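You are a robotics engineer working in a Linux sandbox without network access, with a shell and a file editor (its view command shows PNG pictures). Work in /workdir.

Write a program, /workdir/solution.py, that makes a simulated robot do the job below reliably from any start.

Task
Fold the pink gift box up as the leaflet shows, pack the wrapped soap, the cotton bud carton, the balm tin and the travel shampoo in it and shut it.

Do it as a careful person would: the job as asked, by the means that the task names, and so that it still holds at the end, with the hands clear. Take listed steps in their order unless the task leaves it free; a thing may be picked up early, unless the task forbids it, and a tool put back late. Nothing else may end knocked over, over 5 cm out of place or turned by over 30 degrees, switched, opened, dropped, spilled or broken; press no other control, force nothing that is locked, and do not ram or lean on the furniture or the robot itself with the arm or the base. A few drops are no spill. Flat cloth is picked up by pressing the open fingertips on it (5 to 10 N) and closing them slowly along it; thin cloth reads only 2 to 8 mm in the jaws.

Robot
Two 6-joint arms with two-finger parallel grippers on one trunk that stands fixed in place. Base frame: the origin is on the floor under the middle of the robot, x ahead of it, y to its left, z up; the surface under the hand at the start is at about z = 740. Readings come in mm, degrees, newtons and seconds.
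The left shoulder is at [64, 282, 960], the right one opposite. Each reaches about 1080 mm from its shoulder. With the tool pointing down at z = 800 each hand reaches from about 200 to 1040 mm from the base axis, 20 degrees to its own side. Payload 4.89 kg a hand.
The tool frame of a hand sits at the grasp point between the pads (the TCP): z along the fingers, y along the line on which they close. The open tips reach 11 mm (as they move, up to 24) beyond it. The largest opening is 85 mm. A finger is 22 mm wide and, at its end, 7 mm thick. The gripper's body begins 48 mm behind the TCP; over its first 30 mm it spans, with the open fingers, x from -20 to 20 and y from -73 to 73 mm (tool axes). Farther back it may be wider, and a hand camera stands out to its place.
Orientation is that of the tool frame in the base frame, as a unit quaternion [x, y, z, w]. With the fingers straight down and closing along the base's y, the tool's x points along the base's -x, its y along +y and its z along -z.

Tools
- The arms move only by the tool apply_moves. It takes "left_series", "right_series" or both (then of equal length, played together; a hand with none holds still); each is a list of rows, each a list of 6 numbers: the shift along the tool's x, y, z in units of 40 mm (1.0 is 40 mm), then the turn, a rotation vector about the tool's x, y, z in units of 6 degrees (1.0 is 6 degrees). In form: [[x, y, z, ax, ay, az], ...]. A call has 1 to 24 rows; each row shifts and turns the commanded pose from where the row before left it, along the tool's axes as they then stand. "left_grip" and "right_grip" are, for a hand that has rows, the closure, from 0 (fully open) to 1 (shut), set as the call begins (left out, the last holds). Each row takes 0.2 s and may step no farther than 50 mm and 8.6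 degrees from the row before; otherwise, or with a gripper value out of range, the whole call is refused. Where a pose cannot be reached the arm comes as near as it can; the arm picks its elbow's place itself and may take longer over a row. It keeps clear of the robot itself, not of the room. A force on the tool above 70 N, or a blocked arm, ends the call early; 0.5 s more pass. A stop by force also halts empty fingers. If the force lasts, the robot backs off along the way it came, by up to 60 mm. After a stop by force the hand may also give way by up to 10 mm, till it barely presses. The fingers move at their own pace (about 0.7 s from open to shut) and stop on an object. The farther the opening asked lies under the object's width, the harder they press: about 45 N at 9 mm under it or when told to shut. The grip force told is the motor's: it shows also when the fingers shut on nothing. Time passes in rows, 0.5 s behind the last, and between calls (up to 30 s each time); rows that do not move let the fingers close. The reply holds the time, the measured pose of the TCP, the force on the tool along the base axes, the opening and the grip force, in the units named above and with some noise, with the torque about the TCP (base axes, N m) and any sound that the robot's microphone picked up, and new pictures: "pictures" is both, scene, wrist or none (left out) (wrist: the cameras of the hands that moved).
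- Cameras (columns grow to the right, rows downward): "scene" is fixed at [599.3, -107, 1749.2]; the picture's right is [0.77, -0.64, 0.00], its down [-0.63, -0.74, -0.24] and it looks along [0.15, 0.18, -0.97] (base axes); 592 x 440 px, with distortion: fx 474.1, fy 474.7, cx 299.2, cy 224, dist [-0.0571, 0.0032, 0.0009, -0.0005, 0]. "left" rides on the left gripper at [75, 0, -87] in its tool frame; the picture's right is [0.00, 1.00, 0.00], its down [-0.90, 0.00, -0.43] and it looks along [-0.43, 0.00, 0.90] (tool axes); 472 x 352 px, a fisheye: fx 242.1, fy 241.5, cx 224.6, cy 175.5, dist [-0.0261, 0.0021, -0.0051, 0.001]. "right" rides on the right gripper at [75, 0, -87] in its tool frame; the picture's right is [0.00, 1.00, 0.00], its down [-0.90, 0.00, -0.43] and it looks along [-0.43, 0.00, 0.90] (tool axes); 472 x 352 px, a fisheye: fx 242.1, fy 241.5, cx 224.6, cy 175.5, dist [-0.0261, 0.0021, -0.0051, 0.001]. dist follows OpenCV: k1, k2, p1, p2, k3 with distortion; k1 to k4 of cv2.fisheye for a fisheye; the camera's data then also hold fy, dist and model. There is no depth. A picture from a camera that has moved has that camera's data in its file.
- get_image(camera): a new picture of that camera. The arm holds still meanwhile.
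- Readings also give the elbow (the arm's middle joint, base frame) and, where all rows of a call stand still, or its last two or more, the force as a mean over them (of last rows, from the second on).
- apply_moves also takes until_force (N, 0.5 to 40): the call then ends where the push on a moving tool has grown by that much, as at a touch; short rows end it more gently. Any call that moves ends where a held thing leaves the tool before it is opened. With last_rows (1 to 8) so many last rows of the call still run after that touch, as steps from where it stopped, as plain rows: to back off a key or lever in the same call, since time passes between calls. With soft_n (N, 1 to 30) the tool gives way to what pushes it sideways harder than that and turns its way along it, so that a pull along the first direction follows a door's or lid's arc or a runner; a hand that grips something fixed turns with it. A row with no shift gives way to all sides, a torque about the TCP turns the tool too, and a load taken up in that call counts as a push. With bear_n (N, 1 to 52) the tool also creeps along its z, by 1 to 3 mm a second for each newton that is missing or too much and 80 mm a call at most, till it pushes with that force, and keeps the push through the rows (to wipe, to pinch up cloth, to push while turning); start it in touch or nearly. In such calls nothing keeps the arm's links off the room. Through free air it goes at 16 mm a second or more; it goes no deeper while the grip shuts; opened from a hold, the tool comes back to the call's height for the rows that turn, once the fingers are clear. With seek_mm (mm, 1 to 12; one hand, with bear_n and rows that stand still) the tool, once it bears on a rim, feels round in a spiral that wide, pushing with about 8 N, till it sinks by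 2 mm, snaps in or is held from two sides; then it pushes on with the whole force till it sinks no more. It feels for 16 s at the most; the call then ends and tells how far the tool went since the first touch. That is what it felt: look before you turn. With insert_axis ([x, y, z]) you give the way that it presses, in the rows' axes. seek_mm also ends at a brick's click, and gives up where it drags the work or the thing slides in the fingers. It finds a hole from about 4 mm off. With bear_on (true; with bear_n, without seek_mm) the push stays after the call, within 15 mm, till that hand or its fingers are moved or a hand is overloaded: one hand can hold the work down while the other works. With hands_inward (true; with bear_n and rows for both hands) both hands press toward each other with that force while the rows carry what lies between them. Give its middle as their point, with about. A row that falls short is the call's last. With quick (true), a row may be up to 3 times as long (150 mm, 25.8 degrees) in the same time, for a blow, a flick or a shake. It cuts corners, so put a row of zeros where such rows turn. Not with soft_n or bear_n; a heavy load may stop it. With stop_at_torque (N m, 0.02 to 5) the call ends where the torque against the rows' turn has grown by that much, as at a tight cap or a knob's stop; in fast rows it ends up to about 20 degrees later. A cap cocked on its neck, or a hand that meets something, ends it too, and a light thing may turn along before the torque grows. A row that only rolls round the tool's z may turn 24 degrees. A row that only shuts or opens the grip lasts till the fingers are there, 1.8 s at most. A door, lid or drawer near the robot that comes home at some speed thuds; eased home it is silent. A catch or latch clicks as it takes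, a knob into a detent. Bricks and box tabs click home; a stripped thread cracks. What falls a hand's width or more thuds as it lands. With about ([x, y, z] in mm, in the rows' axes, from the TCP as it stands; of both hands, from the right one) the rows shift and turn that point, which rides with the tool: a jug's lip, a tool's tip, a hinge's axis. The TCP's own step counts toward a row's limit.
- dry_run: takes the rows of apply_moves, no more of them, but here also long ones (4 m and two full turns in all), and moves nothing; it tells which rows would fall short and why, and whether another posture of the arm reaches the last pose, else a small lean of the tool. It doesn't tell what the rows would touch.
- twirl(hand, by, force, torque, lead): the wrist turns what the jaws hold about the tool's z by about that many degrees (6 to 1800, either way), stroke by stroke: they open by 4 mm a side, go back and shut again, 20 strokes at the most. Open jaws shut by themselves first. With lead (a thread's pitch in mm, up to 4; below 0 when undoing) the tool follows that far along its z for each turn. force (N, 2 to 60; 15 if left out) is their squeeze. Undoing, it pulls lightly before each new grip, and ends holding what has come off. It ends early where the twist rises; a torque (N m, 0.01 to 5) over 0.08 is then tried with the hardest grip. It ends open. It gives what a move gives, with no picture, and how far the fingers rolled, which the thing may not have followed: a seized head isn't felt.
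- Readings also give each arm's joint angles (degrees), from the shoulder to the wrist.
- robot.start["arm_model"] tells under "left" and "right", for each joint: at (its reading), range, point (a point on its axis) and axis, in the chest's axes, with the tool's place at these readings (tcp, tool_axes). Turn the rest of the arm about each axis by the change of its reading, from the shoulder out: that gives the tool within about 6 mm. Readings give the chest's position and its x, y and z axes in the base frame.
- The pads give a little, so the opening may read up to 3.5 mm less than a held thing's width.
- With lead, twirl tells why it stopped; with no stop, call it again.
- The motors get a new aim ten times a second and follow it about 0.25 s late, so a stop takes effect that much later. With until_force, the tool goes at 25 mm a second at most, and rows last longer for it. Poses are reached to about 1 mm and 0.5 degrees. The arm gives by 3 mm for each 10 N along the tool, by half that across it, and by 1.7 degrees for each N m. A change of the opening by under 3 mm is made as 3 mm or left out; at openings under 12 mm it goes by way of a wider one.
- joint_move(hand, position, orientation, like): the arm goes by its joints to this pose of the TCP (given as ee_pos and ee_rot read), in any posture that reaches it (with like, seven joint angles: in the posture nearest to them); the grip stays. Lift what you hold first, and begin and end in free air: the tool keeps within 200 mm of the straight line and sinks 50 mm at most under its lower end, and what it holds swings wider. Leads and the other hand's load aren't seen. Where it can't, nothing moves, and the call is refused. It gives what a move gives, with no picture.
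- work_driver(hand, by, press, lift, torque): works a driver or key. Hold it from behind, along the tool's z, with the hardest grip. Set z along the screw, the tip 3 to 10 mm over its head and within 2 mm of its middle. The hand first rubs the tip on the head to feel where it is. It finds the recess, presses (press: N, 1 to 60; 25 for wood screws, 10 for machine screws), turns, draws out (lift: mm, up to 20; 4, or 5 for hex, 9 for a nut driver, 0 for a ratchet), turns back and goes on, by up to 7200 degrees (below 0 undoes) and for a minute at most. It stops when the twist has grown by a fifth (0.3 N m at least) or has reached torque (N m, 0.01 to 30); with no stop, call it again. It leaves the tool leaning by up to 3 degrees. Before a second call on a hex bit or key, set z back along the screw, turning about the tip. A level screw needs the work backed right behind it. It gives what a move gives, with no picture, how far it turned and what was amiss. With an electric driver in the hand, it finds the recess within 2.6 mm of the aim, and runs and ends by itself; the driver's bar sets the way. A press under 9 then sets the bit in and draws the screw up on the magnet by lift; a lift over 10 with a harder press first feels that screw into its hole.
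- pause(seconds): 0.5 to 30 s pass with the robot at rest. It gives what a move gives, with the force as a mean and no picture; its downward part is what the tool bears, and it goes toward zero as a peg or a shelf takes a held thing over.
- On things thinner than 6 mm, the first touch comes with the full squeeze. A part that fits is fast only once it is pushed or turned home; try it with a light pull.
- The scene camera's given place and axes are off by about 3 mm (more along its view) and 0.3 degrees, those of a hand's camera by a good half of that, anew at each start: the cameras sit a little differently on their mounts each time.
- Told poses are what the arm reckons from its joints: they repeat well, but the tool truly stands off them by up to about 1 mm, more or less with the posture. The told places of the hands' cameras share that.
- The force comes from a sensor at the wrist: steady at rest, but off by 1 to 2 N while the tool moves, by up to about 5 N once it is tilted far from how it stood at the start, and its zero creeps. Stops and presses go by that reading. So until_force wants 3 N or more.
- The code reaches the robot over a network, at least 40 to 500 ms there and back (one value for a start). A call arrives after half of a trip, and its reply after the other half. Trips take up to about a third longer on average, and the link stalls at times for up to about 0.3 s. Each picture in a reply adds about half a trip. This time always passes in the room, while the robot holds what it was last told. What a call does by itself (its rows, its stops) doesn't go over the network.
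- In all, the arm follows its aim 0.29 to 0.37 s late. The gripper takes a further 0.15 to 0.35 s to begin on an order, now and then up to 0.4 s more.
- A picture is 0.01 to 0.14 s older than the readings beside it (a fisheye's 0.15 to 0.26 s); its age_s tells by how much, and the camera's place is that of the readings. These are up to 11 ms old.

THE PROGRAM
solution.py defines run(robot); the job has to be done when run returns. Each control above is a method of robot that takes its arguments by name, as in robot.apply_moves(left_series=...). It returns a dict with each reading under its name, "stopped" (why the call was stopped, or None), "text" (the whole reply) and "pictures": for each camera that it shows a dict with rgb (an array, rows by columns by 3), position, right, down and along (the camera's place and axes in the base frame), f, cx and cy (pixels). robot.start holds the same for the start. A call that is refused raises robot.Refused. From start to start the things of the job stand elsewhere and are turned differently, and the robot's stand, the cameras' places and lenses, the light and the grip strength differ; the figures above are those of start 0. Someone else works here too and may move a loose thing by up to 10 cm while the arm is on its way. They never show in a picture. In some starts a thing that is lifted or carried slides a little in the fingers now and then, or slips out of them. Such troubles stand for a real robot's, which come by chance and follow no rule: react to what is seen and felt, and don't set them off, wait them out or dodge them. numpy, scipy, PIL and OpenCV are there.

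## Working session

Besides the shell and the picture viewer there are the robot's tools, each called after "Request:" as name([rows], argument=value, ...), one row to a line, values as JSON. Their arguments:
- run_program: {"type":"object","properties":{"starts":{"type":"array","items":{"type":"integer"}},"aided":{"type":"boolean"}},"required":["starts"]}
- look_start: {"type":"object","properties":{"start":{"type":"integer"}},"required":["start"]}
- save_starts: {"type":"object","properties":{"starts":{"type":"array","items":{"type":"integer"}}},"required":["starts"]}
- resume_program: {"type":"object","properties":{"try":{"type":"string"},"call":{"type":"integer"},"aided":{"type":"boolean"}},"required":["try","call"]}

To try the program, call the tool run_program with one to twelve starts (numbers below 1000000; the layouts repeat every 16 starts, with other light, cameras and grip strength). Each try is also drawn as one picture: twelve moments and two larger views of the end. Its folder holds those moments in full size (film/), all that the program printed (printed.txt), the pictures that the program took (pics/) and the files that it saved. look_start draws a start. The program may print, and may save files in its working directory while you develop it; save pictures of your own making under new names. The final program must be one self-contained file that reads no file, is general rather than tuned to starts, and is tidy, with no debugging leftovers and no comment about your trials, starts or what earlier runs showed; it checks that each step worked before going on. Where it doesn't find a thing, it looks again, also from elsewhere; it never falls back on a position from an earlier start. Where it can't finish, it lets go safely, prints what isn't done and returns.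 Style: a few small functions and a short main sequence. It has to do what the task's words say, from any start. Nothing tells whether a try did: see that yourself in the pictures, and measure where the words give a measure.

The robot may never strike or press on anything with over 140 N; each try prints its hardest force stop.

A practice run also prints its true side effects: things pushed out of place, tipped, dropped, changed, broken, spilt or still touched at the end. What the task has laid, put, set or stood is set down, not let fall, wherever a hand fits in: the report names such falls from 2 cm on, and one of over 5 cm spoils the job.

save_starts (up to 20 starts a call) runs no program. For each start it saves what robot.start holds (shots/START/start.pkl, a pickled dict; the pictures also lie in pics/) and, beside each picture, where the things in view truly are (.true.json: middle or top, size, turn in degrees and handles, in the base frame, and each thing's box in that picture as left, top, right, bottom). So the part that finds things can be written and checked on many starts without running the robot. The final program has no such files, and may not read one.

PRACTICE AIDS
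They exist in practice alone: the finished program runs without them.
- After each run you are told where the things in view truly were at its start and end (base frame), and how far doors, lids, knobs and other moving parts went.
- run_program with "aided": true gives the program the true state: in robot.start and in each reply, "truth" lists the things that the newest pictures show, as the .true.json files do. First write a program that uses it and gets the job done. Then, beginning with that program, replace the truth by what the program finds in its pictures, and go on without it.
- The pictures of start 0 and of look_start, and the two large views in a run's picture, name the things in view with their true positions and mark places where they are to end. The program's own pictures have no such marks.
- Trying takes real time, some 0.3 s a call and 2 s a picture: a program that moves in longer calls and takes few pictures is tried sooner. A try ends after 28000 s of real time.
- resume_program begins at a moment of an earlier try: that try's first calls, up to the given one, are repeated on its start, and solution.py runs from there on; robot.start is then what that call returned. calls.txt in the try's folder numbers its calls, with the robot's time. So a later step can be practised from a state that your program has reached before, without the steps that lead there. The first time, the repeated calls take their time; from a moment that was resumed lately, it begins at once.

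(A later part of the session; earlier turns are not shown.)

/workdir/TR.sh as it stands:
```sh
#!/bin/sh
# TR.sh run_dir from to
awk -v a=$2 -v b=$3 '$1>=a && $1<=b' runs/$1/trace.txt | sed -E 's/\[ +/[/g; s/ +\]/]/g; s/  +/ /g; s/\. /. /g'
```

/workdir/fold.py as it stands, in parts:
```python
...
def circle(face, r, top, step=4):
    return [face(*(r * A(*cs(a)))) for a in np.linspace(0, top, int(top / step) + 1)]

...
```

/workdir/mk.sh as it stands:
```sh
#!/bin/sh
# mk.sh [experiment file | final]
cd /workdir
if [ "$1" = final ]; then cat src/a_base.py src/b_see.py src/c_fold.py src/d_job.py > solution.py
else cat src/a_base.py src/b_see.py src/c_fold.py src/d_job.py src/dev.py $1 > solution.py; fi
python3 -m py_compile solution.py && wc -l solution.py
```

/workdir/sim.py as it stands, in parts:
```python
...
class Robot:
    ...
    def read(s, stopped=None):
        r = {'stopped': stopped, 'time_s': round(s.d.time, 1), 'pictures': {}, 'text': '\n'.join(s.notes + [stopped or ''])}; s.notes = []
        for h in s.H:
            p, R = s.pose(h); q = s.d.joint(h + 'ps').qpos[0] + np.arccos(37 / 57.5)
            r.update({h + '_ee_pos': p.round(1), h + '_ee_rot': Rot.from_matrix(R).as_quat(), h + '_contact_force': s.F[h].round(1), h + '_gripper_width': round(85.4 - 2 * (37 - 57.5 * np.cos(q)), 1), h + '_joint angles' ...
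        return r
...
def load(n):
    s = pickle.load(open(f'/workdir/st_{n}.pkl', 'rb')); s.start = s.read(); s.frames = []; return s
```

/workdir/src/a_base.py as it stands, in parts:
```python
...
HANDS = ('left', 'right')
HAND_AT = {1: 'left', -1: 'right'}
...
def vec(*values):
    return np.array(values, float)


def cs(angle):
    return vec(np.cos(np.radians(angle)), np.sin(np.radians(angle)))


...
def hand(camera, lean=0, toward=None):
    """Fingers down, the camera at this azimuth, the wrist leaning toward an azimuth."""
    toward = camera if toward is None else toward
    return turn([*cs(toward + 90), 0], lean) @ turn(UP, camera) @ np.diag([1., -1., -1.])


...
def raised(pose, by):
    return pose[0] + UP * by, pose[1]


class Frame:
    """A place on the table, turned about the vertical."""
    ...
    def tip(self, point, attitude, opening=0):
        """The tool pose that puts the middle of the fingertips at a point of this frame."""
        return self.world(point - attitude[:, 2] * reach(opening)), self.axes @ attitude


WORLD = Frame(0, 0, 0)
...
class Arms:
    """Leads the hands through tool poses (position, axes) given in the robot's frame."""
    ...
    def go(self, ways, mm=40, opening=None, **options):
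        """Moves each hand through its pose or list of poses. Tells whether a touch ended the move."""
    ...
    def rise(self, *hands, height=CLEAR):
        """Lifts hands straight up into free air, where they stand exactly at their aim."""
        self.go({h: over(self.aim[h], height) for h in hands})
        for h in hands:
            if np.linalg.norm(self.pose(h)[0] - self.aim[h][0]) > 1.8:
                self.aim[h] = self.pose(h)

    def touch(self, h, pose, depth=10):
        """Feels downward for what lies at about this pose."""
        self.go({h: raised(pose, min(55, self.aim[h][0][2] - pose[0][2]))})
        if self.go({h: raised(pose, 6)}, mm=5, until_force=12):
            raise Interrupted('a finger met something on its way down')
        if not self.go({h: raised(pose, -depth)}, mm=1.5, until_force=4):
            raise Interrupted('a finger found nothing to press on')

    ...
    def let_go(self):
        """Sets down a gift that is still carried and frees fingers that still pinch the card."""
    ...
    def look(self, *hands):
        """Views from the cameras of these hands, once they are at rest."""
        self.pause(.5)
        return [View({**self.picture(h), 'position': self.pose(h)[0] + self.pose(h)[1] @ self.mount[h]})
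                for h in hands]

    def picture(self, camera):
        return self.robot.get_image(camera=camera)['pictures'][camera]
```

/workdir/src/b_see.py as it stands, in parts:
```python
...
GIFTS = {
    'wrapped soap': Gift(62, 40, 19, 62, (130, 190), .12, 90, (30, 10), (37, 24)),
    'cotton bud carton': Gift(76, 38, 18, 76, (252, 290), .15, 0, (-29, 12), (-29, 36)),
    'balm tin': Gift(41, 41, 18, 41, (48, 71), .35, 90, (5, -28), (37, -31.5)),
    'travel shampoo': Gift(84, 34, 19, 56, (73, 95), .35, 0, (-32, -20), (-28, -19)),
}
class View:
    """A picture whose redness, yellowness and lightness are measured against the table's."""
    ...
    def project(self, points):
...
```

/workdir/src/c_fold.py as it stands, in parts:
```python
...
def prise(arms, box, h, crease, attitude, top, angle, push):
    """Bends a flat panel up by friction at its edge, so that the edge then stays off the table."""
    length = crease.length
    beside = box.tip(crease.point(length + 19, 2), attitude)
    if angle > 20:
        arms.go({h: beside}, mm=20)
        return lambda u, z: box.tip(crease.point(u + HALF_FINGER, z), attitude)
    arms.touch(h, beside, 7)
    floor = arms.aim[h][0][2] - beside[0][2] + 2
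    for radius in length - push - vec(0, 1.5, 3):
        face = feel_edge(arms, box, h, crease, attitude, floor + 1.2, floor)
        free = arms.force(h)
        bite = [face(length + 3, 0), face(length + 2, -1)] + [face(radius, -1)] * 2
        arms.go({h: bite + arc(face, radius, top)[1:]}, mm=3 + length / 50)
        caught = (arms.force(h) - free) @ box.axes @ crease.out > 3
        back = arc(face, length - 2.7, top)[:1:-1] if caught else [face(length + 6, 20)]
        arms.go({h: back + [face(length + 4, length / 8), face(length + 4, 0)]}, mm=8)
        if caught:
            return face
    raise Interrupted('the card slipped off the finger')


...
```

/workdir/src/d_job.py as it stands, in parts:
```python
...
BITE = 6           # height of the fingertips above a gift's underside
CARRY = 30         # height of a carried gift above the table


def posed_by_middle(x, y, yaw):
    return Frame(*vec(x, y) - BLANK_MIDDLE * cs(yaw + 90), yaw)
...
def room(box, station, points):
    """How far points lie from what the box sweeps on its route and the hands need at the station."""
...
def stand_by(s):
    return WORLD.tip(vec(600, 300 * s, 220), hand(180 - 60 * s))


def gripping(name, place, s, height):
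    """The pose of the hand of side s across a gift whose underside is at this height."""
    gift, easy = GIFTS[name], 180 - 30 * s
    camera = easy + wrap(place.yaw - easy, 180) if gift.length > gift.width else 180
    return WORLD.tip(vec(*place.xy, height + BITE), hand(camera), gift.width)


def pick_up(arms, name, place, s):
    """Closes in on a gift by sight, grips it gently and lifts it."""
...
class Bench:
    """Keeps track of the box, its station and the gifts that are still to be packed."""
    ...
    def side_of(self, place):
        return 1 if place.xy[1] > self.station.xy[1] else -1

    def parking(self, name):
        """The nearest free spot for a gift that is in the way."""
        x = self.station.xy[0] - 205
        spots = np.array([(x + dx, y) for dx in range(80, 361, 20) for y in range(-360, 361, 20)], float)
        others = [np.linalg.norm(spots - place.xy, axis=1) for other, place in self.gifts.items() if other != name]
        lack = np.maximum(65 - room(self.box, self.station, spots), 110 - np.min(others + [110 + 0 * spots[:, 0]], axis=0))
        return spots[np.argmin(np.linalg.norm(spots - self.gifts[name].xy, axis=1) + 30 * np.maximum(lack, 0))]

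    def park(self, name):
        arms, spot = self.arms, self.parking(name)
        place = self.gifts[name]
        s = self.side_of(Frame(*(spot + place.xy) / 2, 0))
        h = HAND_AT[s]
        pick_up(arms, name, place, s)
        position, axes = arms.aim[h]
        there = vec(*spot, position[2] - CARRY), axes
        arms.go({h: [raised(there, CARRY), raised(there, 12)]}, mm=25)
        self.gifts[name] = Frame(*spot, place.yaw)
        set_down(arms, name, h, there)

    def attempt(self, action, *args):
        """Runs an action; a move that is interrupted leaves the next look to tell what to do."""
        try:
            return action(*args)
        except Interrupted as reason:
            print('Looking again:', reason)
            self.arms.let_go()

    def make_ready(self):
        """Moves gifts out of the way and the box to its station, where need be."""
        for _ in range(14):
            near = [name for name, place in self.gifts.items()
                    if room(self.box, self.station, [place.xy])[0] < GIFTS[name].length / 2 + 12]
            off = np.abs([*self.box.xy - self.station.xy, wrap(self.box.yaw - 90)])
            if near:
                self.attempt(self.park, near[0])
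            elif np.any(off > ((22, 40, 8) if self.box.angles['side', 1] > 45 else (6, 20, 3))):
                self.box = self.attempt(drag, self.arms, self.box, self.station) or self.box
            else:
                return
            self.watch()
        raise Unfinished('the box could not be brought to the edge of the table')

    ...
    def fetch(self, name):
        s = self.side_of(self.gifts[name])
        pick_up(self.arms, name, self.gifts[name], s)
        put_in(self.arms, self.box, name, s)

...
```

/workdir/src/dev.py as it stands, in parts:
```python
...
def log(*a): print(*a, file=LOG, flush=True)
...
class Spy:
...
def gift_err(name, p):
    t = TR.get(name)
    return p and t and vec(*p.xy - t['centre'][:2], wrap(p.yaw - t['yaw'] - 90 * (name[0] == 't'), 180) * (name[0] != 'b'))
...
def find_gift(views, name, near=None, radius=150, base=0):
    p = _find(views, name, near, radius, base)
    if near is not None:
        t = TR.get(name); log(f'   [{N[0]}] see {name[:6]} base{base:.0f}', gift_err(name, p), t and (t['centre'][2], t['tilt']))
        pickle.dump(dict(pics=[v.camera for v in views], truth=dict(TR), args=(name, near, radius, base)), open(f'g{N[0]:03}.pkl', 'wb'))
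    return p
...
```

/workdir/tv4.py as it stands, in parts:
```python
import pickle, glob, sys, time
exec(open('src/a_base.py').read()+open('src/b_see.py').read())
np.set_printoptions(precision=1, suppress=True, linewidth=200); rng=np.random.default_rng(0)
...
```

```bash
cd /workdir && ls -ld --time-style=full-iso runs/035*/log.txt runs/035*/film.png | awk '{print $7,$9}'; ./TR.sh runs/035_start22 33 40; ./TR.sh runs/035_start22 50 58;  ./TR.sh runs/035_start22 73 77; ./TR.sh runs/035_start24 392 396; ./TR.sh runs/035_start17 145 154; python3 - <<'E'
import pickle,json,glob,numpy as np
s=pickle.load(open('shots/0/start.pkl','rb'))
print(s['arm_model']['left'])
for k in range(16):
    T={}
    for f in glob.glob(f'shots/{k}/**/*.true.json',recursive=True):
        j=json.load(open(f))
        for t in (j if isinstance(j,list) else j.get('things',[])): T[t['name']]=t
    print(k,[(n[:4],[round(x) for x in T[n]['centre'][:2]],round(np.hypot(T[n]['centre'][0]-64,abs(T[n]['centre'][1])-282))) for n in ('wrapped soap','cotton bud carton','balm tin','travel shampoo','pink gift box') if n in T])
E
```

```text
00:00:00.000000000 runs/035_start16/film.png
05:15:08.841273257 runs/035_start16/log.txt
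00:00:00.000000000 runs/035_start17/film.png
05:15:08.289851739 runs/035_start17/log.txt
00:00:00.000000000 runs/035_start22/film.png
05:18:43.672207302 runs/035_start22/log.txt
00:00:00.000000000 runs/035_start24/film.png
05:17:57.951717657 runs/035_start24/log.txt
00:00:00.000000000 runs/035_start25/film.png
05:15:23.218992090 runs/035_start25/log.txt
00:00:00.000000000 runs/035_start26/film.png
05:20:15.188921737 runs/035_start26/log.txt
{'at': [-1.71, 22.47, 0.0, 79.88, 102.37, 90.0, -1.76], 'range': [[-170.0, 170.0], [-95.0, 112.0], [0.0, 0.0], [2.0, 164.0], [-66.0, 273.0], [-170.0, 170.0], [-175.0, 175.0]], 'point': [[60.0, 420.0, 0.0], [64.1, 282.1, 0.0], [64.1, 282.1, 0.0], [222.6, 417.8, 392.7], [605.3, 429.3, 308.9], [609.1, 302.3, 308.9], [709.1, 305.3, 208.9]], 'axis': [[0.0, 0.0, -1.0], [-0.0298, 0.9996, 0.0], [0.0, 0.0, 0.0], [-0.0298, 0.9996, 0.0], [0.0298, -0.9996, 0.0], [0.9996, 0.0298, 0.0003], [-0.0003, 0.0, 1.0]], 'slides': [False, False, False, False, False, False, False], 'tcp': [709.1, 305.3, 66.9], 'tool_axes': [[-1.0, 0.0009, -0.0003], [0.0009, 1.0, 0.0], [0.0003, 0.0, -1.0]]}
0 [('wrap', [739, 249], 676), ('cott', [756, 350], 695), ('balm', [833, -296], 769), ('trav', [882, -150], 829), ('pink', [811, 54], 781)]
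1 [('wrap', [646, 351], 586), ('cott', [816, 398], 761), ('balm', [781, -297], 717), ('trav', [872, -137], 821), ('pink', [762, 54], 734)]
2 [('wrap', [679, 134], 633), ('cott', [657, 367], 599), ('balm', [522, -422], 479), ('trav', [634, -316], 571), ('pink', [623, -136], 578)]
3 [('wrap', [672, 456], 632), ('cott', [864, 384], 806), ('balm', [825, -217], 764), ('trav', [690, -275], 626), ('pink', [728, 180], 672)]
4 [('wrap', [525, 169], 475), ('cott', [694, 390], 639), ('balm', [919, -285], 855), ('trav', [439, -204], 383), ('pink', [679, -18], 669)]
5 [('wrap', [680, 264], 616), ('cott', [941, 397], 885), ('balm', [642, -247], 579), ('trav', [844, -247], 781), ('pink', [764, -41], 740)]
6 [('wrap', [759, 213], 698), ('cott', [585, 251], 522), ('balm', [706, -365], 647), ('trav', [927, -295], 863), ('pink', [717, -70], 687)]
7 [('wrap', [775, 273], 711), ('cott', [904, 372], 845), ('balm', [644, -200], 586), ('trav', [808, -385], 751), ('pink', [754, 7], 743)]
8 [('wrap', [796, 266], 732), ('cott', [800, -54], 771), ('balm', [534, -335], 473), ('trav', [657, -187], 601), ('pink', [519, -30], 520)]
9 [('wrap', [995, 408], 939), ('cott', [590, 350], 530), ('balm', [617, -52], 599), ('trav', [728, -261], 664), ('pink', [795, 99], 754)]
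10 [('wrap', [857, 435], 808), ('cott', [707, 422], 658), ('balm', [655, -108], 616), ('trav', [547, 74], 526), ('pink', [789, 97], 748)]
11 [('wrap', [651, 300], 587), ('cott', [490, 135], 451), ('balm', [677, -208], 617), ('trav', [856, -227], 794), ('pink', [683, 1], 680)]
12 [('wrap', [754, 376], 696), ('cott', [926, 189], 867), ('balm', [718, -219], 657), ('trav', [1016, -100], 969), ('pink', [804, 16], 786)]
13 [('wrap', [448, 377], 396), ('cott', [654, 310], 591), ('balm', [693, -265], 629), ('trav', [641, -391], 587), ('pink', [508, 58], 497)]
14 [('wrap', [565, 216], 505), ('cott', [460, 249], 397), ('balm', [551, -136], 508), ('trav', [705, -236], 643), ('pink', [749, 154], 697)]
15 [('wrap', [740, 441], 694), ('cott', [826, 349], 765), ('balm', [744, -102], 703), ('trav', [639, -184], 583), ('pink', [726, 96], 688)]awk: fatal: cannot open file `runs/runs/035_start22/trace.txt' for reading: No such file or directory
awk: fatal: cannot open file `runs/runs/035_start22/trace.txt' for reading: No such file or directory
awk: fatal: cannot open file `runs/runs/035_start22/trace.txt' for reading: No such file or directory
awk: fatal: cannot open file `runs/runs/035_start24/trace.txt' for reading: No such file or directory
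awk: fatal: cannot open file `runs/runs/035_start17/trace.txt' for reading: No such file or directory
```

```bash
cd /workdir && cat TR.sh; ./TR.sh 035_start22 33 40; ./TR.sh 035_start22 50 58;  ./TR.sh 035_start22 73 77; ./TR.sh 035_start24 392 396; ./TR.sh 035_start17 145 154; python3 - <<'E'
import cv2,glob,numpy as np
ims=[cv2.imread(sorted(glob.glob(f'shots/{k}/**/*scene*.png',recursive=True))[0]) for k in (9,12)]
cv2.imwrite('/tmp/a.png',np.hstack(ims))
E
```

```text
#!/bin/sh
# TR.sh run_dir from to
awk -v a=$2 -v b=$3 '$1>=a && $1<=b' runs/$1/trace.txt | sed -E 's/\[ +/[/g; s/ +\]/]/g; s/  +/ /g; s/\. /. /g'
33 42.2 look:255>pause:178 L[283.9 155.9 48.6] F[0.3 0.1 0.1] w85.0 g0 R[-257.6 9. 232.9] F[-0.1 -0.5 0.2] w85.0 g0 
35 44.3 park:924>pick_up:808 L[283.7 156.8 30.2] F[0.1 0.2 0.1] w60.5 g0 R[-257.6 9. 232.9] F[-0.3 0.1 0.2] w85.0 g0 
36 46.2 park:924>pick_up:809 L[283.5 156.8 10.3] F[1.1 0.6 -0.2] w60.5 g0 R[-257.6 9. 232.9] F[-0.3 -0.3 0.6] w85.0 g0 
37 47.9 park:924>pick_up:811 L[283.6 156.9 7.] F[0.1 0.3 -0.3] w40.2 g19 R[-257.6 9. 232.9] F[-0.2 -0.2 0.4] w85.0 g0 
38 49.4 park:924>pick_up:816 L[283.7 157. 36.2] F[0.6 0.1 -0.6] w36.3 g0 R[-257.6 9. 232.8] F[-0. -0.4 0.1] w85.0 g0 STOP
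39 51.2 watch:899>rise:225 L[283.7 157.2 190.9] F[0.9 0.1 -0.1] w36.3 g0 R[-257.4 8.8 202.9] F[-0.4 -0.5 0.4] w85.0 g0 
40 53.3 make_ready:951>watch:901 L[96.2 101.2 189.8] F[0.7 -0.2 -0.3] w0.0 g20 R[-138.7 -8. 190.2] F[-0.4 0.5 -0.4] w0.0 g18 
50 65.2 look:255>pause:178 L[282.7 155.7 47.1] F[0.9 0.1 -0.2] w85.0 g0 R[-257.9 9.3 233.1] F[0.3 -0.6 0.5] w85.0 g0 
52 67.2 park:924>pick_up:808 L[282.4 156.3 29.2] F[1. 0.6 0.] w60.5 g0 R[-258. 9.2 233.1] F[-0.1 -0. 0.3] w85.0 g0 
53 69.0 park:924>pick_up:809 L[282.5 156.3 9.5] F[0.4 0.5 -0.4] w60.5 g0 R[-258. 9.2 233.1] F[-0.1 0.2 0.3] w85.0 g0 
54 70.7 park:924>pick_up:811 L[282.5 156.3 6.1] F[0.1 0.4 -0.4] w40.2 g19 R[-258. 9.2 233.1] F[-0.3 -0.4 0.5] w85.0 g0 
55 72.0 park:924>pick_up:816 L[282.6 156.2 36.1] F[0.9 0.9 -0.3] w40.2 g19 R[-258. 9.2 233.] F[-0.6 -0.3 0.5] w85.0 g0 
56 73.6 make_ready:946>park:927 L[330.4 165.9 18.] F[-0.4 0.1 -0.4] w40.2 g18 R[-257.8 9.3 233.] F[-0.8 -0.4 0.6] w85.0 g0 
57 75.8 park:929>set_down:821 L[330.3 165.9 6.3] F[-0.1 0.3 0.5] w40.2 g18 R[-258. 9.2 233.1] F[-0.2 -0.3 0.5] w85.0 g0 STOP
58 77.7 park:929>set_down:823 L[330.3 165.9 6.9] F[-0.3 0.1 0.] w45.2 g0 R[-258. 9.2 233.1] F[-0.5 -0.1 0.5] w85.0 g0 
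73 97.3 park:924>pick_up:808 L[235.2 257.5 29.2] F[1.1 0.6 -0.4] w58.5 g0 R[-258.2 9.1 233.1] F[0.2 -0.2 0.4] w85.0 g0 
74 99.1 park:924>pick_up:809 L[235.1 257.3 9.2] F[0.5 0.7 0.2] w58.5 g0 R[-258.2 9.1 233.1] F[0. -0.3 0.5] w85.0 g0 
75 101.2 park:924>pick_up:811 L[235.1 257.3 6.] F[0.6 -0.1 2.2] w37.4 g9 R[-258.2 9.2 233.2] F[0.2 -0. 0.5] w85.0 g0 
76 102.7 park:924>pick_up:816 L[234.9 258. 35.3] F[1.1 -0.2 -0.4] w34.3 g0 R[-258.2 9.1 233.1] F[0.1 -0. 0.6] w85.0 g0 STOP
77 104.4 watch:899>rise:225 L[234.9 258.3 190.8] F[1.4 0.5 -0.6] w34.3 g0 R[-257.7 8.8 202.6] F[0.2 -0.5 0.7] w85.0 g0 
392 795.6 fetch:970>pick_up:808 L[240.7 -28.1 233.3] F[-0.8 -0.1 0.2] w84.8 g0 R[-334. -160.5 30.3] F[0.9 -0.3 0.1] w58.5 g0 
393 797.3 fetch:970>pick_up:809 L[240.7 -28.1 233.3] F[-0.9 -0.2 -0.2] w84.8 g0 R[-334.2 -160.2 9.6] F[1.3 -0.7 0.1] w58.5 g0 
394 799.3 fetch:970>pick_up:811 L[240.7 -28.1 233.3] F[-0.8 -0.3 0.1] w84.8 g0 R[-334.1 -160.2 6.4] F[1. -0.4 0.1] w37.6 g10 
395 800.9 fetch:970>pick_up:816 L[240.7 -28.1 233.3] F[-0.8 -0.2 0.2] w84.8 g0 R[-334.1 -160.3 36.3] F[1.3 -0.4 -0.6] w34.3 g0 STOP
396 802.6 watch:899>rise:225 L[240.6 -28.3 203.2] F[-0.5 0.3 0.5] w84.8 g0 R[-334.1 -159.8 192.1] F[0.5 -0.5 -1.] w34.3 g0 
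146 292.3 raise_front:559>hold_for_front:554 L[13.2 -179.4 126.3] F[0.2 0.6 -0.3] w0.0 g16 R[-7.8 37.5 127.4] F[-1.3 0.9 1.6] w0.0 g23 
147 293.6 hold:240>touch:232 L[13.3 -179.4 126.3] F[0.1 0.5 -0.4] w0.0 g17 R[-7.6 37.4 61.1] F[-0.7 0.4 1.9] w0.0 g22 
148 296.4 hold:240>touch:233 L[13.3 -179.4 126.3] F[0.2 0.6 -0.2] w0.0 g16 R[-8.2 37.8 12.1] F[-1. 0.7 1.8] w0.0 g22 
149 298.3 hold:240>touch:235 L[13.3 -179.4 126.3] F[0.2 0.4 -0.1] w0.0 g16 R[-8.5 37.6 7.5] F[-0.6 0.9 3.1] w0.0 g23 STOP
150 300.2 hold_for_front:555>hold:241 L[12.9 -178.8 126.9] F[0.3 0.5 -0.1] w0.0 g17 R[-8.3 37.3 6.9] F[-3. 5.7 31.9] w0.0 g21 
151 301.4 prise:482>touch:232 L[12.6 -178.7 59.3] F[-0.2 0.1 0.8] w0.0 g16 R[-8.2 38.2 6.9] F[-2.9 5.5 32.] w0.0 g21 
152 304.2 prise:482>touch:233 L[12.8 -179. 9.6] F[0.1 0.1 0.2] w0.0 g16 R[-8.2 38.1 6.9] F[-2.6 4.8 31.7] w0.0 g20 
153 306.9 prise:482>touch:235 L[12.6 -178.9 -0.8] F[-0.2 1.9 2.5] w0.0 g17 R[-8.1 38. 6.9] F[-2.5 4.4 31.7] w0.0 g21 
154 308.7 watch:899>rise:225 L[16.1 -178.2 191.3] F[0.5 -0.3 -0.6] w0.0 g16 R[-9.5 38.5 186.6] F[-0.9 0.9 1.] w0.0 g22 
```

View /tmp/a.png

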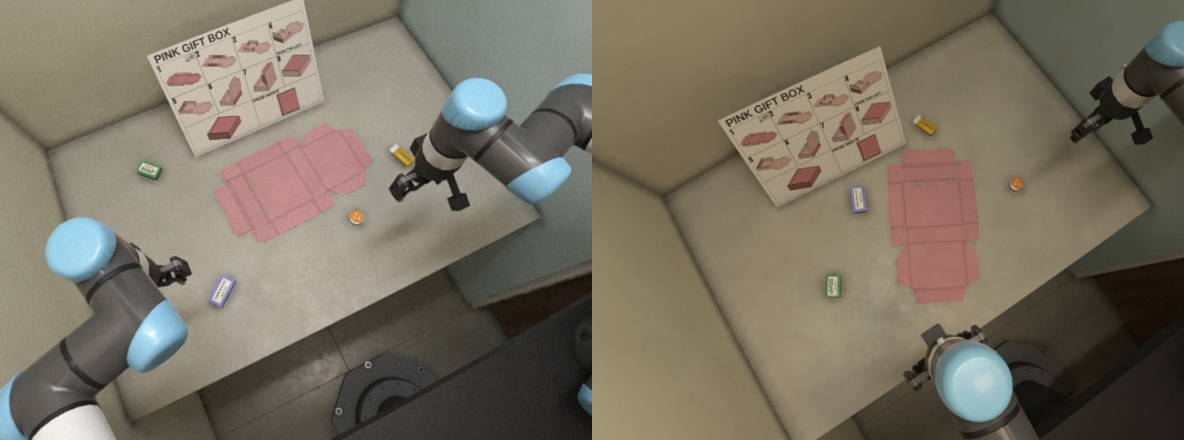

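```bash
cd /workdir; python3 - <<'E'
import pickle,json,glob,numpy as np,cv2
src=open('src/a_base.py').read()+open('src/b_see.py').read()
exec(src)
names=set()
for f in glob.glob('shots/*/**/*.true.json',recursive=True):
    j=json.load(open(f))
    for t in (j if isinstance(j,list) else j.get('things',[])): names.add(t['name'])
print([n for n in names if 'pink' not in n])
tiles=[]
for k in range(16):
    s=pickle.load(open(f'shots/{k}/start.pkl','rb')); p=s['pictures']['scene']; v=View(p)
    xs,ys=np.arange(1250,300,-3.),np.arange(600,-600,-3.)
    grid=np.dstack(np.broadcast_arrays(xs[:,None],ys[None],740.))
    im=cv2.remap(p['rgb'][...,::-1].copy(),v.project(grid).astype(np.float32),None,cv2.INTER_LINEAR)
    for x in (900,1000,1100): cv2.line(im,(0,int((1250-x)/3)),(400,int((1250-x)/3)),(255,255,0),1)
    for s_ in (1,-1): cv2.circle(im,(int((600-420*s_)/3),int((1250-60)/3)),int(895/3),(0,0,255),1)
    cv2.putText(im,str(k),(5,20),0,.7,(255,255,255),2); tiles.append(im)
cv2.imwrite('/tmp/a.png',np.vstack([np.hstack(tiles[i:i+4]) for i in range(0,16,4)]))
E
```

```text
['wrapped soap', 'cotton bud carton', 'travel shampoo', 'balm tin']
```

View /tmp/a.png

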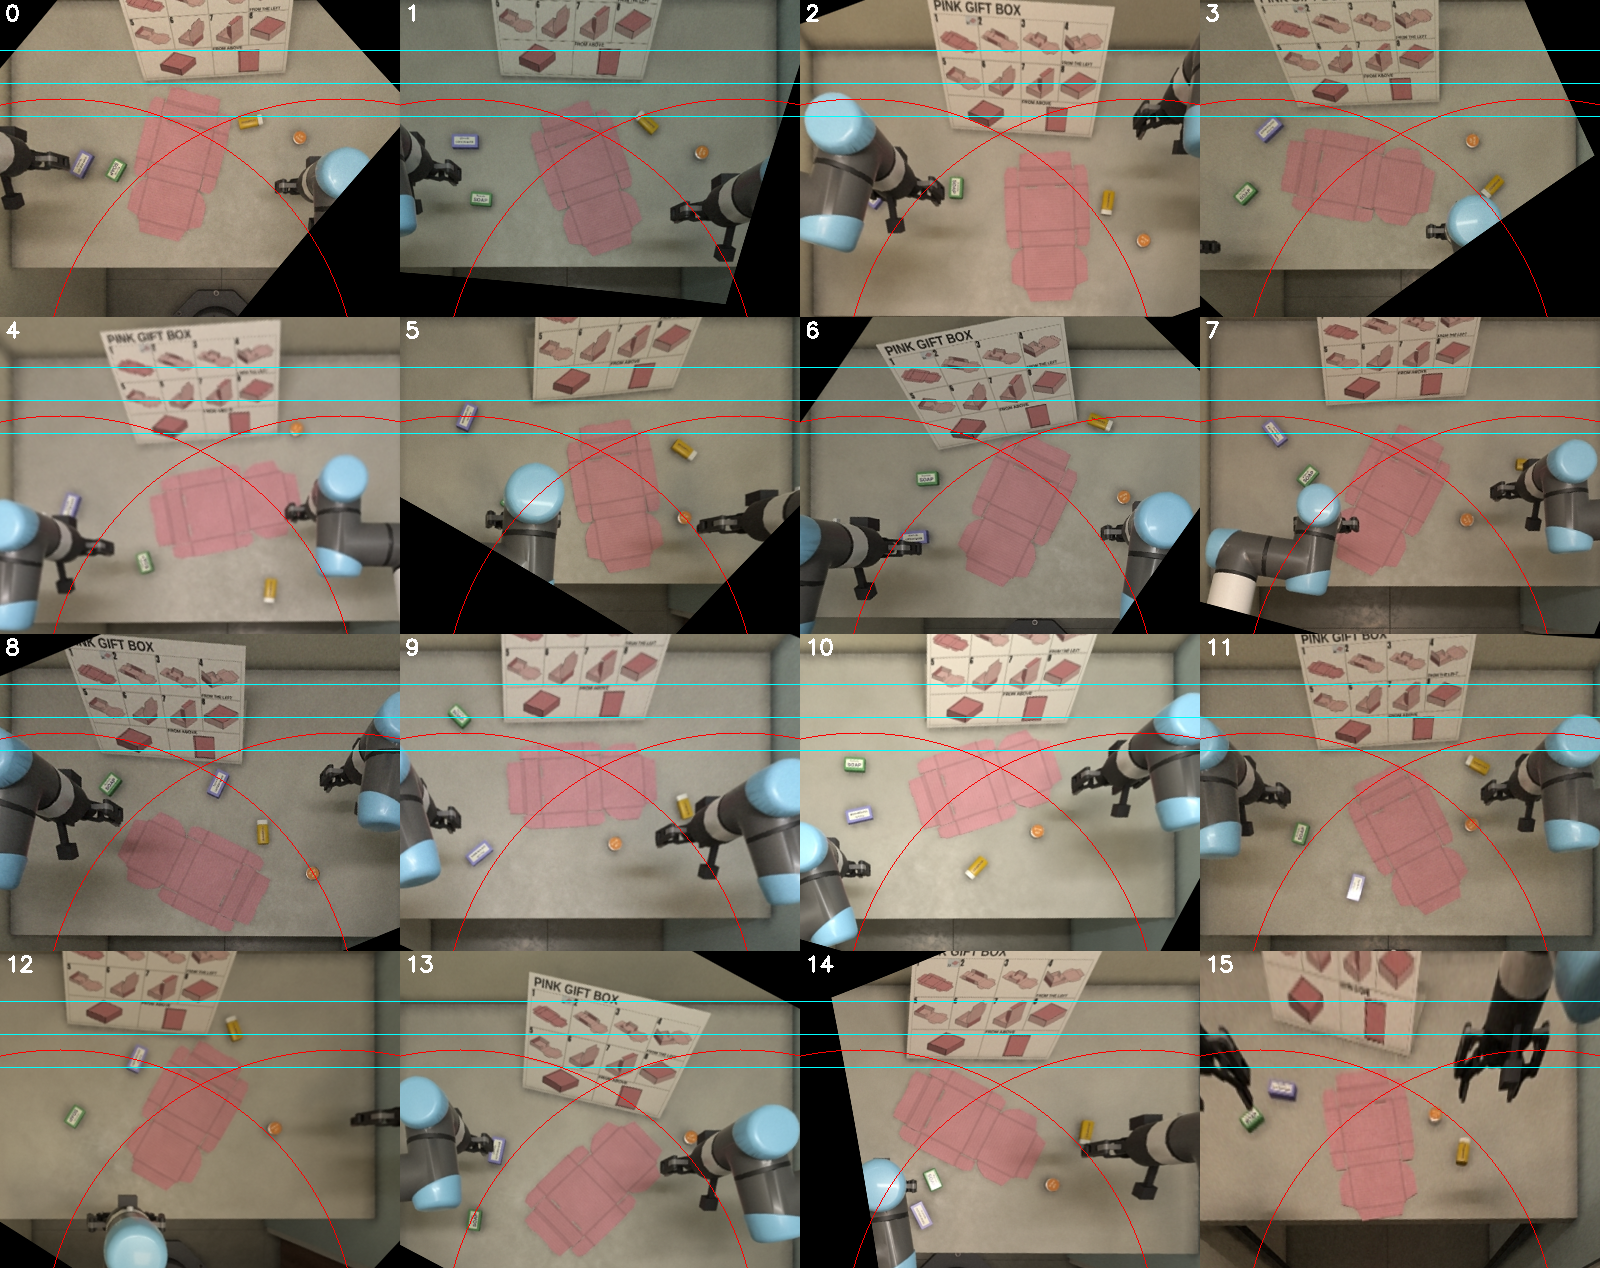

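```bash
cd /workdir
python3 - <<'E'
import re
p='src/d_job.py'; s=open(p).read()
s=s.replace('''CARRY = 30         # height of a carried gift above the table
''','''CARRY = 30         # height of a carried gift above the table
ARM_AXIS = vec(60, 420)
ARM_REACH = 895    # from the arm's axis, with the fingers straight down
''')
s=s.replace('''def gripping(name''','''def stretch(place, s):
    """By how much a place lies beyond the reach of the hand of side s, and in which azimuth."""
    x, y = place.xy - ARM_AXIS * (1, s)
    return np.hypot(x, y) - ARM_REACH, np.degrees(np.arctan2(y, x))


def draw_nearer(arms, name, place, s):
    """A leaning fingertip slides a far gift to where it can be gripped. Returns its place."""
    h, (beyond, azimuth) = HAND_AT[s], stretch(place, s)
    attitude, pull = hand(180 - 90 * s, 40, azimuth + 180), -(beyond + 40) * cs(azimuth)
    arms.go({h: WORLD.tip(vec(*place.xy, 90), attitude), HAND_AT[-s]: stand_by(-s)}, opening=0)
    place = find_gift(arms.look(h), name, place.xy) or place
    arms.touch(h, WORLD.tip(vec(*place.xy, GIFTS[name].height + 5), attitude))
    start = raised(arms.aim[h], -1)
    end = start[0] + (*pull, 0), start[1]
    arms.go({h: [start, end]}, mm=8)
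    arms.rise(h, height=150)
    return Frame(*place.xy + pull, place.yaw)


def gripping(name''')
s=s.replace('''            near = [name for name, place in self.gifts.items()
                    if room(self.box, self.station, [place.xy])[0] < GIFTS[name].length / 2 + 12]
''','''            near = [name for name in self.gifts if self.in_the_way(name)]
''')
s=s.replace('''    def parking(self, name):''','''    def too_far(self, place):
        return stretch(place, self.side_of(place))[0] > 0

    def in_the_way(self, name):
        place = self.gifts[name]
        return not self.too_far(place) and room(self.box, self.station, [place.xy])[0] < GIFTS[name].length / 2 + 12

    def parking(self, name):''')
s=s.replace('''        s = self.side_of(self.gifts[name])
        pick_up(self.arms, name, self.gifts[name], s)
''','''        place = self.gifts[name]
        s = self.side_of(place)
        if self.too_far(place):
            place = draw_nearer(self.arms, name, place, s)
        pick_up(self.arms, name, place, s)
''')
open(p,'w').write(s)
p='src/c_fold.py'; s=open(p).read()
s=s.replace("arms.touch(h, beside, 7)","arms.touch(h, beside)")
open(p,'w').write(s)
p='src/a_base.py'; s=open(p).read()
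s=s.replace("def touch(self, h, pose, depth=10):","def touch(self, h, pose):").replace("raised(pose, -depth)","raised(pose, -10)")
open(p,'w').write(s)
E
cat > x7.py <<'E'
def experiment(robot):
    arms = Arms(Spy(robot)); b = Bench(arms)
    b.make_ready()
    for name, place in b.gifts.items():
        s = b.side_of(place); log(name, stretch(place, s))
        if stretch(place, s)[0] > -30:
            p = draw_nearer(arms, name, place, s); arms.picture('scene'); log('after', gift_err(name, p), TR[name])
            b.attempt(pick_up, arms, name, p, s); arms.let_go(); arms.rise(*HANDS, height=150)
E
./mk.sh x7.py
```

```text
1174 solution.py
```

Request:
run_program(starts=[9,12], aided=true)

```text
start 9: the program ran to its end; ended at 221 s after 131 calls; force stops 0; side effects: none; picture: runs/036_start9/film.png
truly, at the start (base frame, mm): pink gift box middle [795.0, 99.0, 741.0], turned -177.0 degrees; wrapped soap middle [995.0, 408.0, 749.0], turned -135.0 degrees; pink gift box inside top [795.0, 98.0, 743.0], turned -177.0 degrees; cotton bud carton middle [590.0, 350.0, 749.0], turned 129.0 degrees; balm tin middle [617.0, -52.0, 749.0], turned 130.0 degrees; travel shampoo middle [728.0, -261.0, 749.0], turned -73.0 degrees; pink gift box right lid wing middle [712.0, -87.0, 741.0], turned to 0.0 degrees (shut 90.0, open 0.0); pink gift box right back ear middle [697.0, 2.0, 741.0], turned to 0.0 degrees (shut 90.0, open 0.0); pink gift box right side middle [691.0, 93.0, 741.0], turned to 0.0 degrees (shut 90.0, open 0.0); pink gift box lid middle [806.0, -79.0, 741.0], turned to -0.0 degrees (shut 90.0, open 0.0); pink gift box lid flap middle [811.0, -160.0, 741.0], turned to 0.0 degrees (shut 90.0, open 0.0); pink gift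 box right front ear middle [685.0, 187.0, 741.0], turned to -0.0 degrees (shut 90.0, open 0.0); pink gift box back wall middle [801.0, 8.0, 741.0], turned to -0.0 degrees (shut 90.0, open 0.0); pink gift box inner wall middle [786.0, 242.0, 741.0], turned to 0.0 degrees (shut 90.0, open 0.0); pink gift box wall top middle [788.0, 217.0, 741.0], turned to -0.0 degrees (shut 90.0, open 0.0); pink gift box front wall middle [789.0, 191.0, 741.0], turned to -0.0 degrees (shut 90.0, open 0.0)
truly, at the end (base frame, mm): pink gift box middle [605.0, 19.0, 742.0], turned 91.0 degrees; wrapped soap middle [920.0, 408.0, 749.0], turned -135.0 degrees; pink gift box inside top [603.0, 19.0, 743.0], turned 91.0 degrees; cotton bud carton middle [590.0, 350.0, 749.0], turned 129.0 degrees; balm tin middle [618.0, -321.0, 749.0], turned 130.0 degrees; travel shampoo middle [764.0, -277.0, 749.0], turned -73.0 degrees; pink gift box left side middle [607.0, -86.0, 742.0], turned to 0.0 degrees (shut 90.0, open 0.0); pink gift box left back ear middle [516.0, -87.0, 742.0], turned to 0.1 degrees (shut 90.0, open 0.0); pink gift box left front ear middle [701.0, -83.0, 742.0], turned to 0.1 degrees (shut 90.0, open 0.0); pink gift box left lid wing middle [426.0, -79.0, 742.0], turned to 0.1 degrees (shut 90.0, open 0.0); pink gift box back wall middle [513.0, 17.0, 742.0], turned to -0.0 degrees (shut 90.0, open 0.0); pink gift box front wall middle [697.0, 20.0, 742.0], turned to 0.0 degrees (shut 90.0, open 0.0); gift box leaflet middle [1081.0, 68.0, 873.0], turned -89.0 degrees; pink gift box wall top middle [723.0, 21.0, 742.0], turned to 0.2 degrees (shut 90.0, open 0.0); pink gift box inner wall middle [748.0, 22.0, 742.0], turned to -0.0 degrees (shut 90.0, open 0.0);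 pink gift box right front ear middle [697.0, 125.0, 742.0], turned to 0.1 degrees (shut 90.0, open 0.0)
truly, parts that move: pink gift box right lid wing turns from 90 (shut) to 0 (open) degrees: 0 at the start, 0 to 0.1 on the way, 0.1 at the end; pink gift box right back ear turns from 90 (shut) to 0 (open) degrees: 0 at the start, 0 to 0.2 on the way, 0.2 at the end; pink gift box right side turns from 90 (shut) to 0 (open) degrees: 0 at the start, 0 to 0 on the way, -0 at the end; pink gift box lid turns from 90 (shut) to 0 (open) degrees: -0 at the start, -0 to -0 on the way, -0 at the end; pink gift box lid flap turns from 90 (shut) to 0 (open) degrees: 0 at the start, 0 to 0 on the way, 0 at the end; pink gift box right front ear turns from 90 (shut) to 0 (open) degrees: -0 at the start, -0 to 0.1 on the way, 0.1 at the end; pink gift box back wall turns from 90 (shut) to 0 (open) degrees: -0 at the start, -0 to -0 on the way, -0 at the end; pink gift box inner wall turns from 90 (shut) to 0 (open) degrees: 0 at the start, 0 to 0 on the way, -0 at the end

start 12: the program ran to its end; ended at 162 s after 107 calls; force stops 0; side effects: none; picture: runs/036_start12/film.png
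truly, at the start (base frame, mm): pink gift box middle [804.0, 16.0, 741.0], turned 60.0 degrees; wrapped soap middle [754.0, 376.0, 749.0], turned 147.0 degrees; pink gift box inside top [803.0, 17.0, 743.0], turned 60.0 degrees; cotton bud carton middle [926.0, 189.0, 749.0], turned 156.0 degrees; balm tin middle [718.0, -219.0, 749.0], turned 123.0 degrees; travel shampoo middle [1016.0, -100.0, 749.0], turned -71.0 degrees; pink gift box lid flap middle [578.0, 145.0, 741.0], turned to 0.0 degrees (shut 90.0, open 0.0); pink gift box left front ear middle [835.0, -121.0, 741.0], turned to -0.0 degrees (shut 90.0, open 0.0); pink gift box left side middle [753.0, -74.0, 741.0], turned to 0.0 degrees (shut 90.0, open 0.0); pink gift box right lid wing middle [693.0, 187.0, 741.0], turned to 0.0 degrees (shut 90.0, open 0.0); pink gift box lid middle [649.0, 104.0, 741.0], turned to 0.0 degrees (shut 90.0, open 0.0); pink gift box left back ear middle [674.0, -29.0, 741.0], turned to 0.0 degrees (shut 90.0, open 0.0); pink gift box left lid wing middle [601.0, 24.0, 741.0], turned to 0.0 degrees (shut 90.0, open 0.0); pink gift box front wall middle [884.0, -29.0, 741.0], turned to -0.0 degrees (shut 90.0, open 0.0); pink gift box wall top middle [907.0, -42.0, 741.0], turned to -0.0 degrees (shut 90.0, open 0.0); pink gift box inner wall middle [929.0, -55.0, 741.0], turned to 0.0 degrees (shut 90.0, open 0.0)
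truly, at the end (base frame, mm): pink gift box middle [656.0, 2.0, 742.0], turned 88.0 degrees; wrapped soap middle [754.0, 376.0, 749.0], turned 147.0 degrees; pink gift box inside top [654.0, 2.0, 743.0], turned 88.0 degrees; cotton bud carton middle [890.0, 199.0, 749.0], turned 156.0 degrees; balm tin middle [687.0, -280.0, 749.0], turned 123.0 degrees; travel shampoo middle [878.0, -145.0, 749.0], turned -71.0 degrees; pink gift box left front ear middle [746.0, -106.0, 742.0], turned to 0.1 degrees (shut 90.0, open 0.0); pink gift box inner wall middle [799.0, -4.0, 742.0], turned to 0.0 degrees (shut 90.0, open 0.0); pink gift box wall top middle [773.0, -3.0, 742.0], turned to 0.0 degrees (shut 90.0, open 0.0); pink gift box front wall middle [747.0, -2.0, 742.0], turned to 0.0 degrees (shut 90.0, open 0.0); pink gift box right back ear middle [569.0, 109.0, 742.0], turned to 0.1 degrees (shut 90.0, open 0.0); pink gift box right side middle [660.0, 106.0, 742.0], turned to -0.0 degrees (shut 90.0, open 0.0); pink gift box left side middle [652.0, -102.0, 742.0], turned to -0.0 degrees (shut 90.0, open 0.0); pink gift box right lid wing middle [479.0, 103.0, 742.0], turned to 0.0 degrees (shut 90.0, open 0.0); pink gift box right front ear middle [754.0, 102.0, 742.0], turned to 0.1 degrees (shut 90.0, open 0.0); pink gift box back wall middle [564.0, 5.0, 742.0], turned to -0.0 degrees (shut 90.0, open 0.0)
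truly, parts that move: pink gift box lid flap turns from 90 (shut) to 0 (open) degrees: 0 at the start, 0 to 0 on the way, 0 at the end; pink gift box left front ear turns from 90 (shut) to 0 (open) degrees: -0 at the start, -0 to 0.1 on the way, 0.1 at the end; pink gift box left side turns from 90 (shut) to 0 (open) degrees: 0 at the start, 0 to 0 on the way, -0 at the end; pink gift box right lid wing turns from 90 (shut) to 0 (open) degrees: 0 at the start, 0 to 0 on the way, 0 at the end; pink gift box lid turns from 90 (shut) to 0 (open) degrees: 0 at the start, 0 to 0 on the way, -0 at the end; pink gift box left back ear turns from 90 (shut) to 0 (open) degrees: 0 at the start, 0 to 1.2 on the way, 1.2 at the end; pink gift box left lid wing turns from 90 (shut) to 0 (open) degrees: 0 at the start, 0 to 0 on the way, 0 at the end; pink gift box front wall turns from 90 (shut) to 0 (open) degrees: -0 at the start, -0 to -0 on the way, 0 at the end
```

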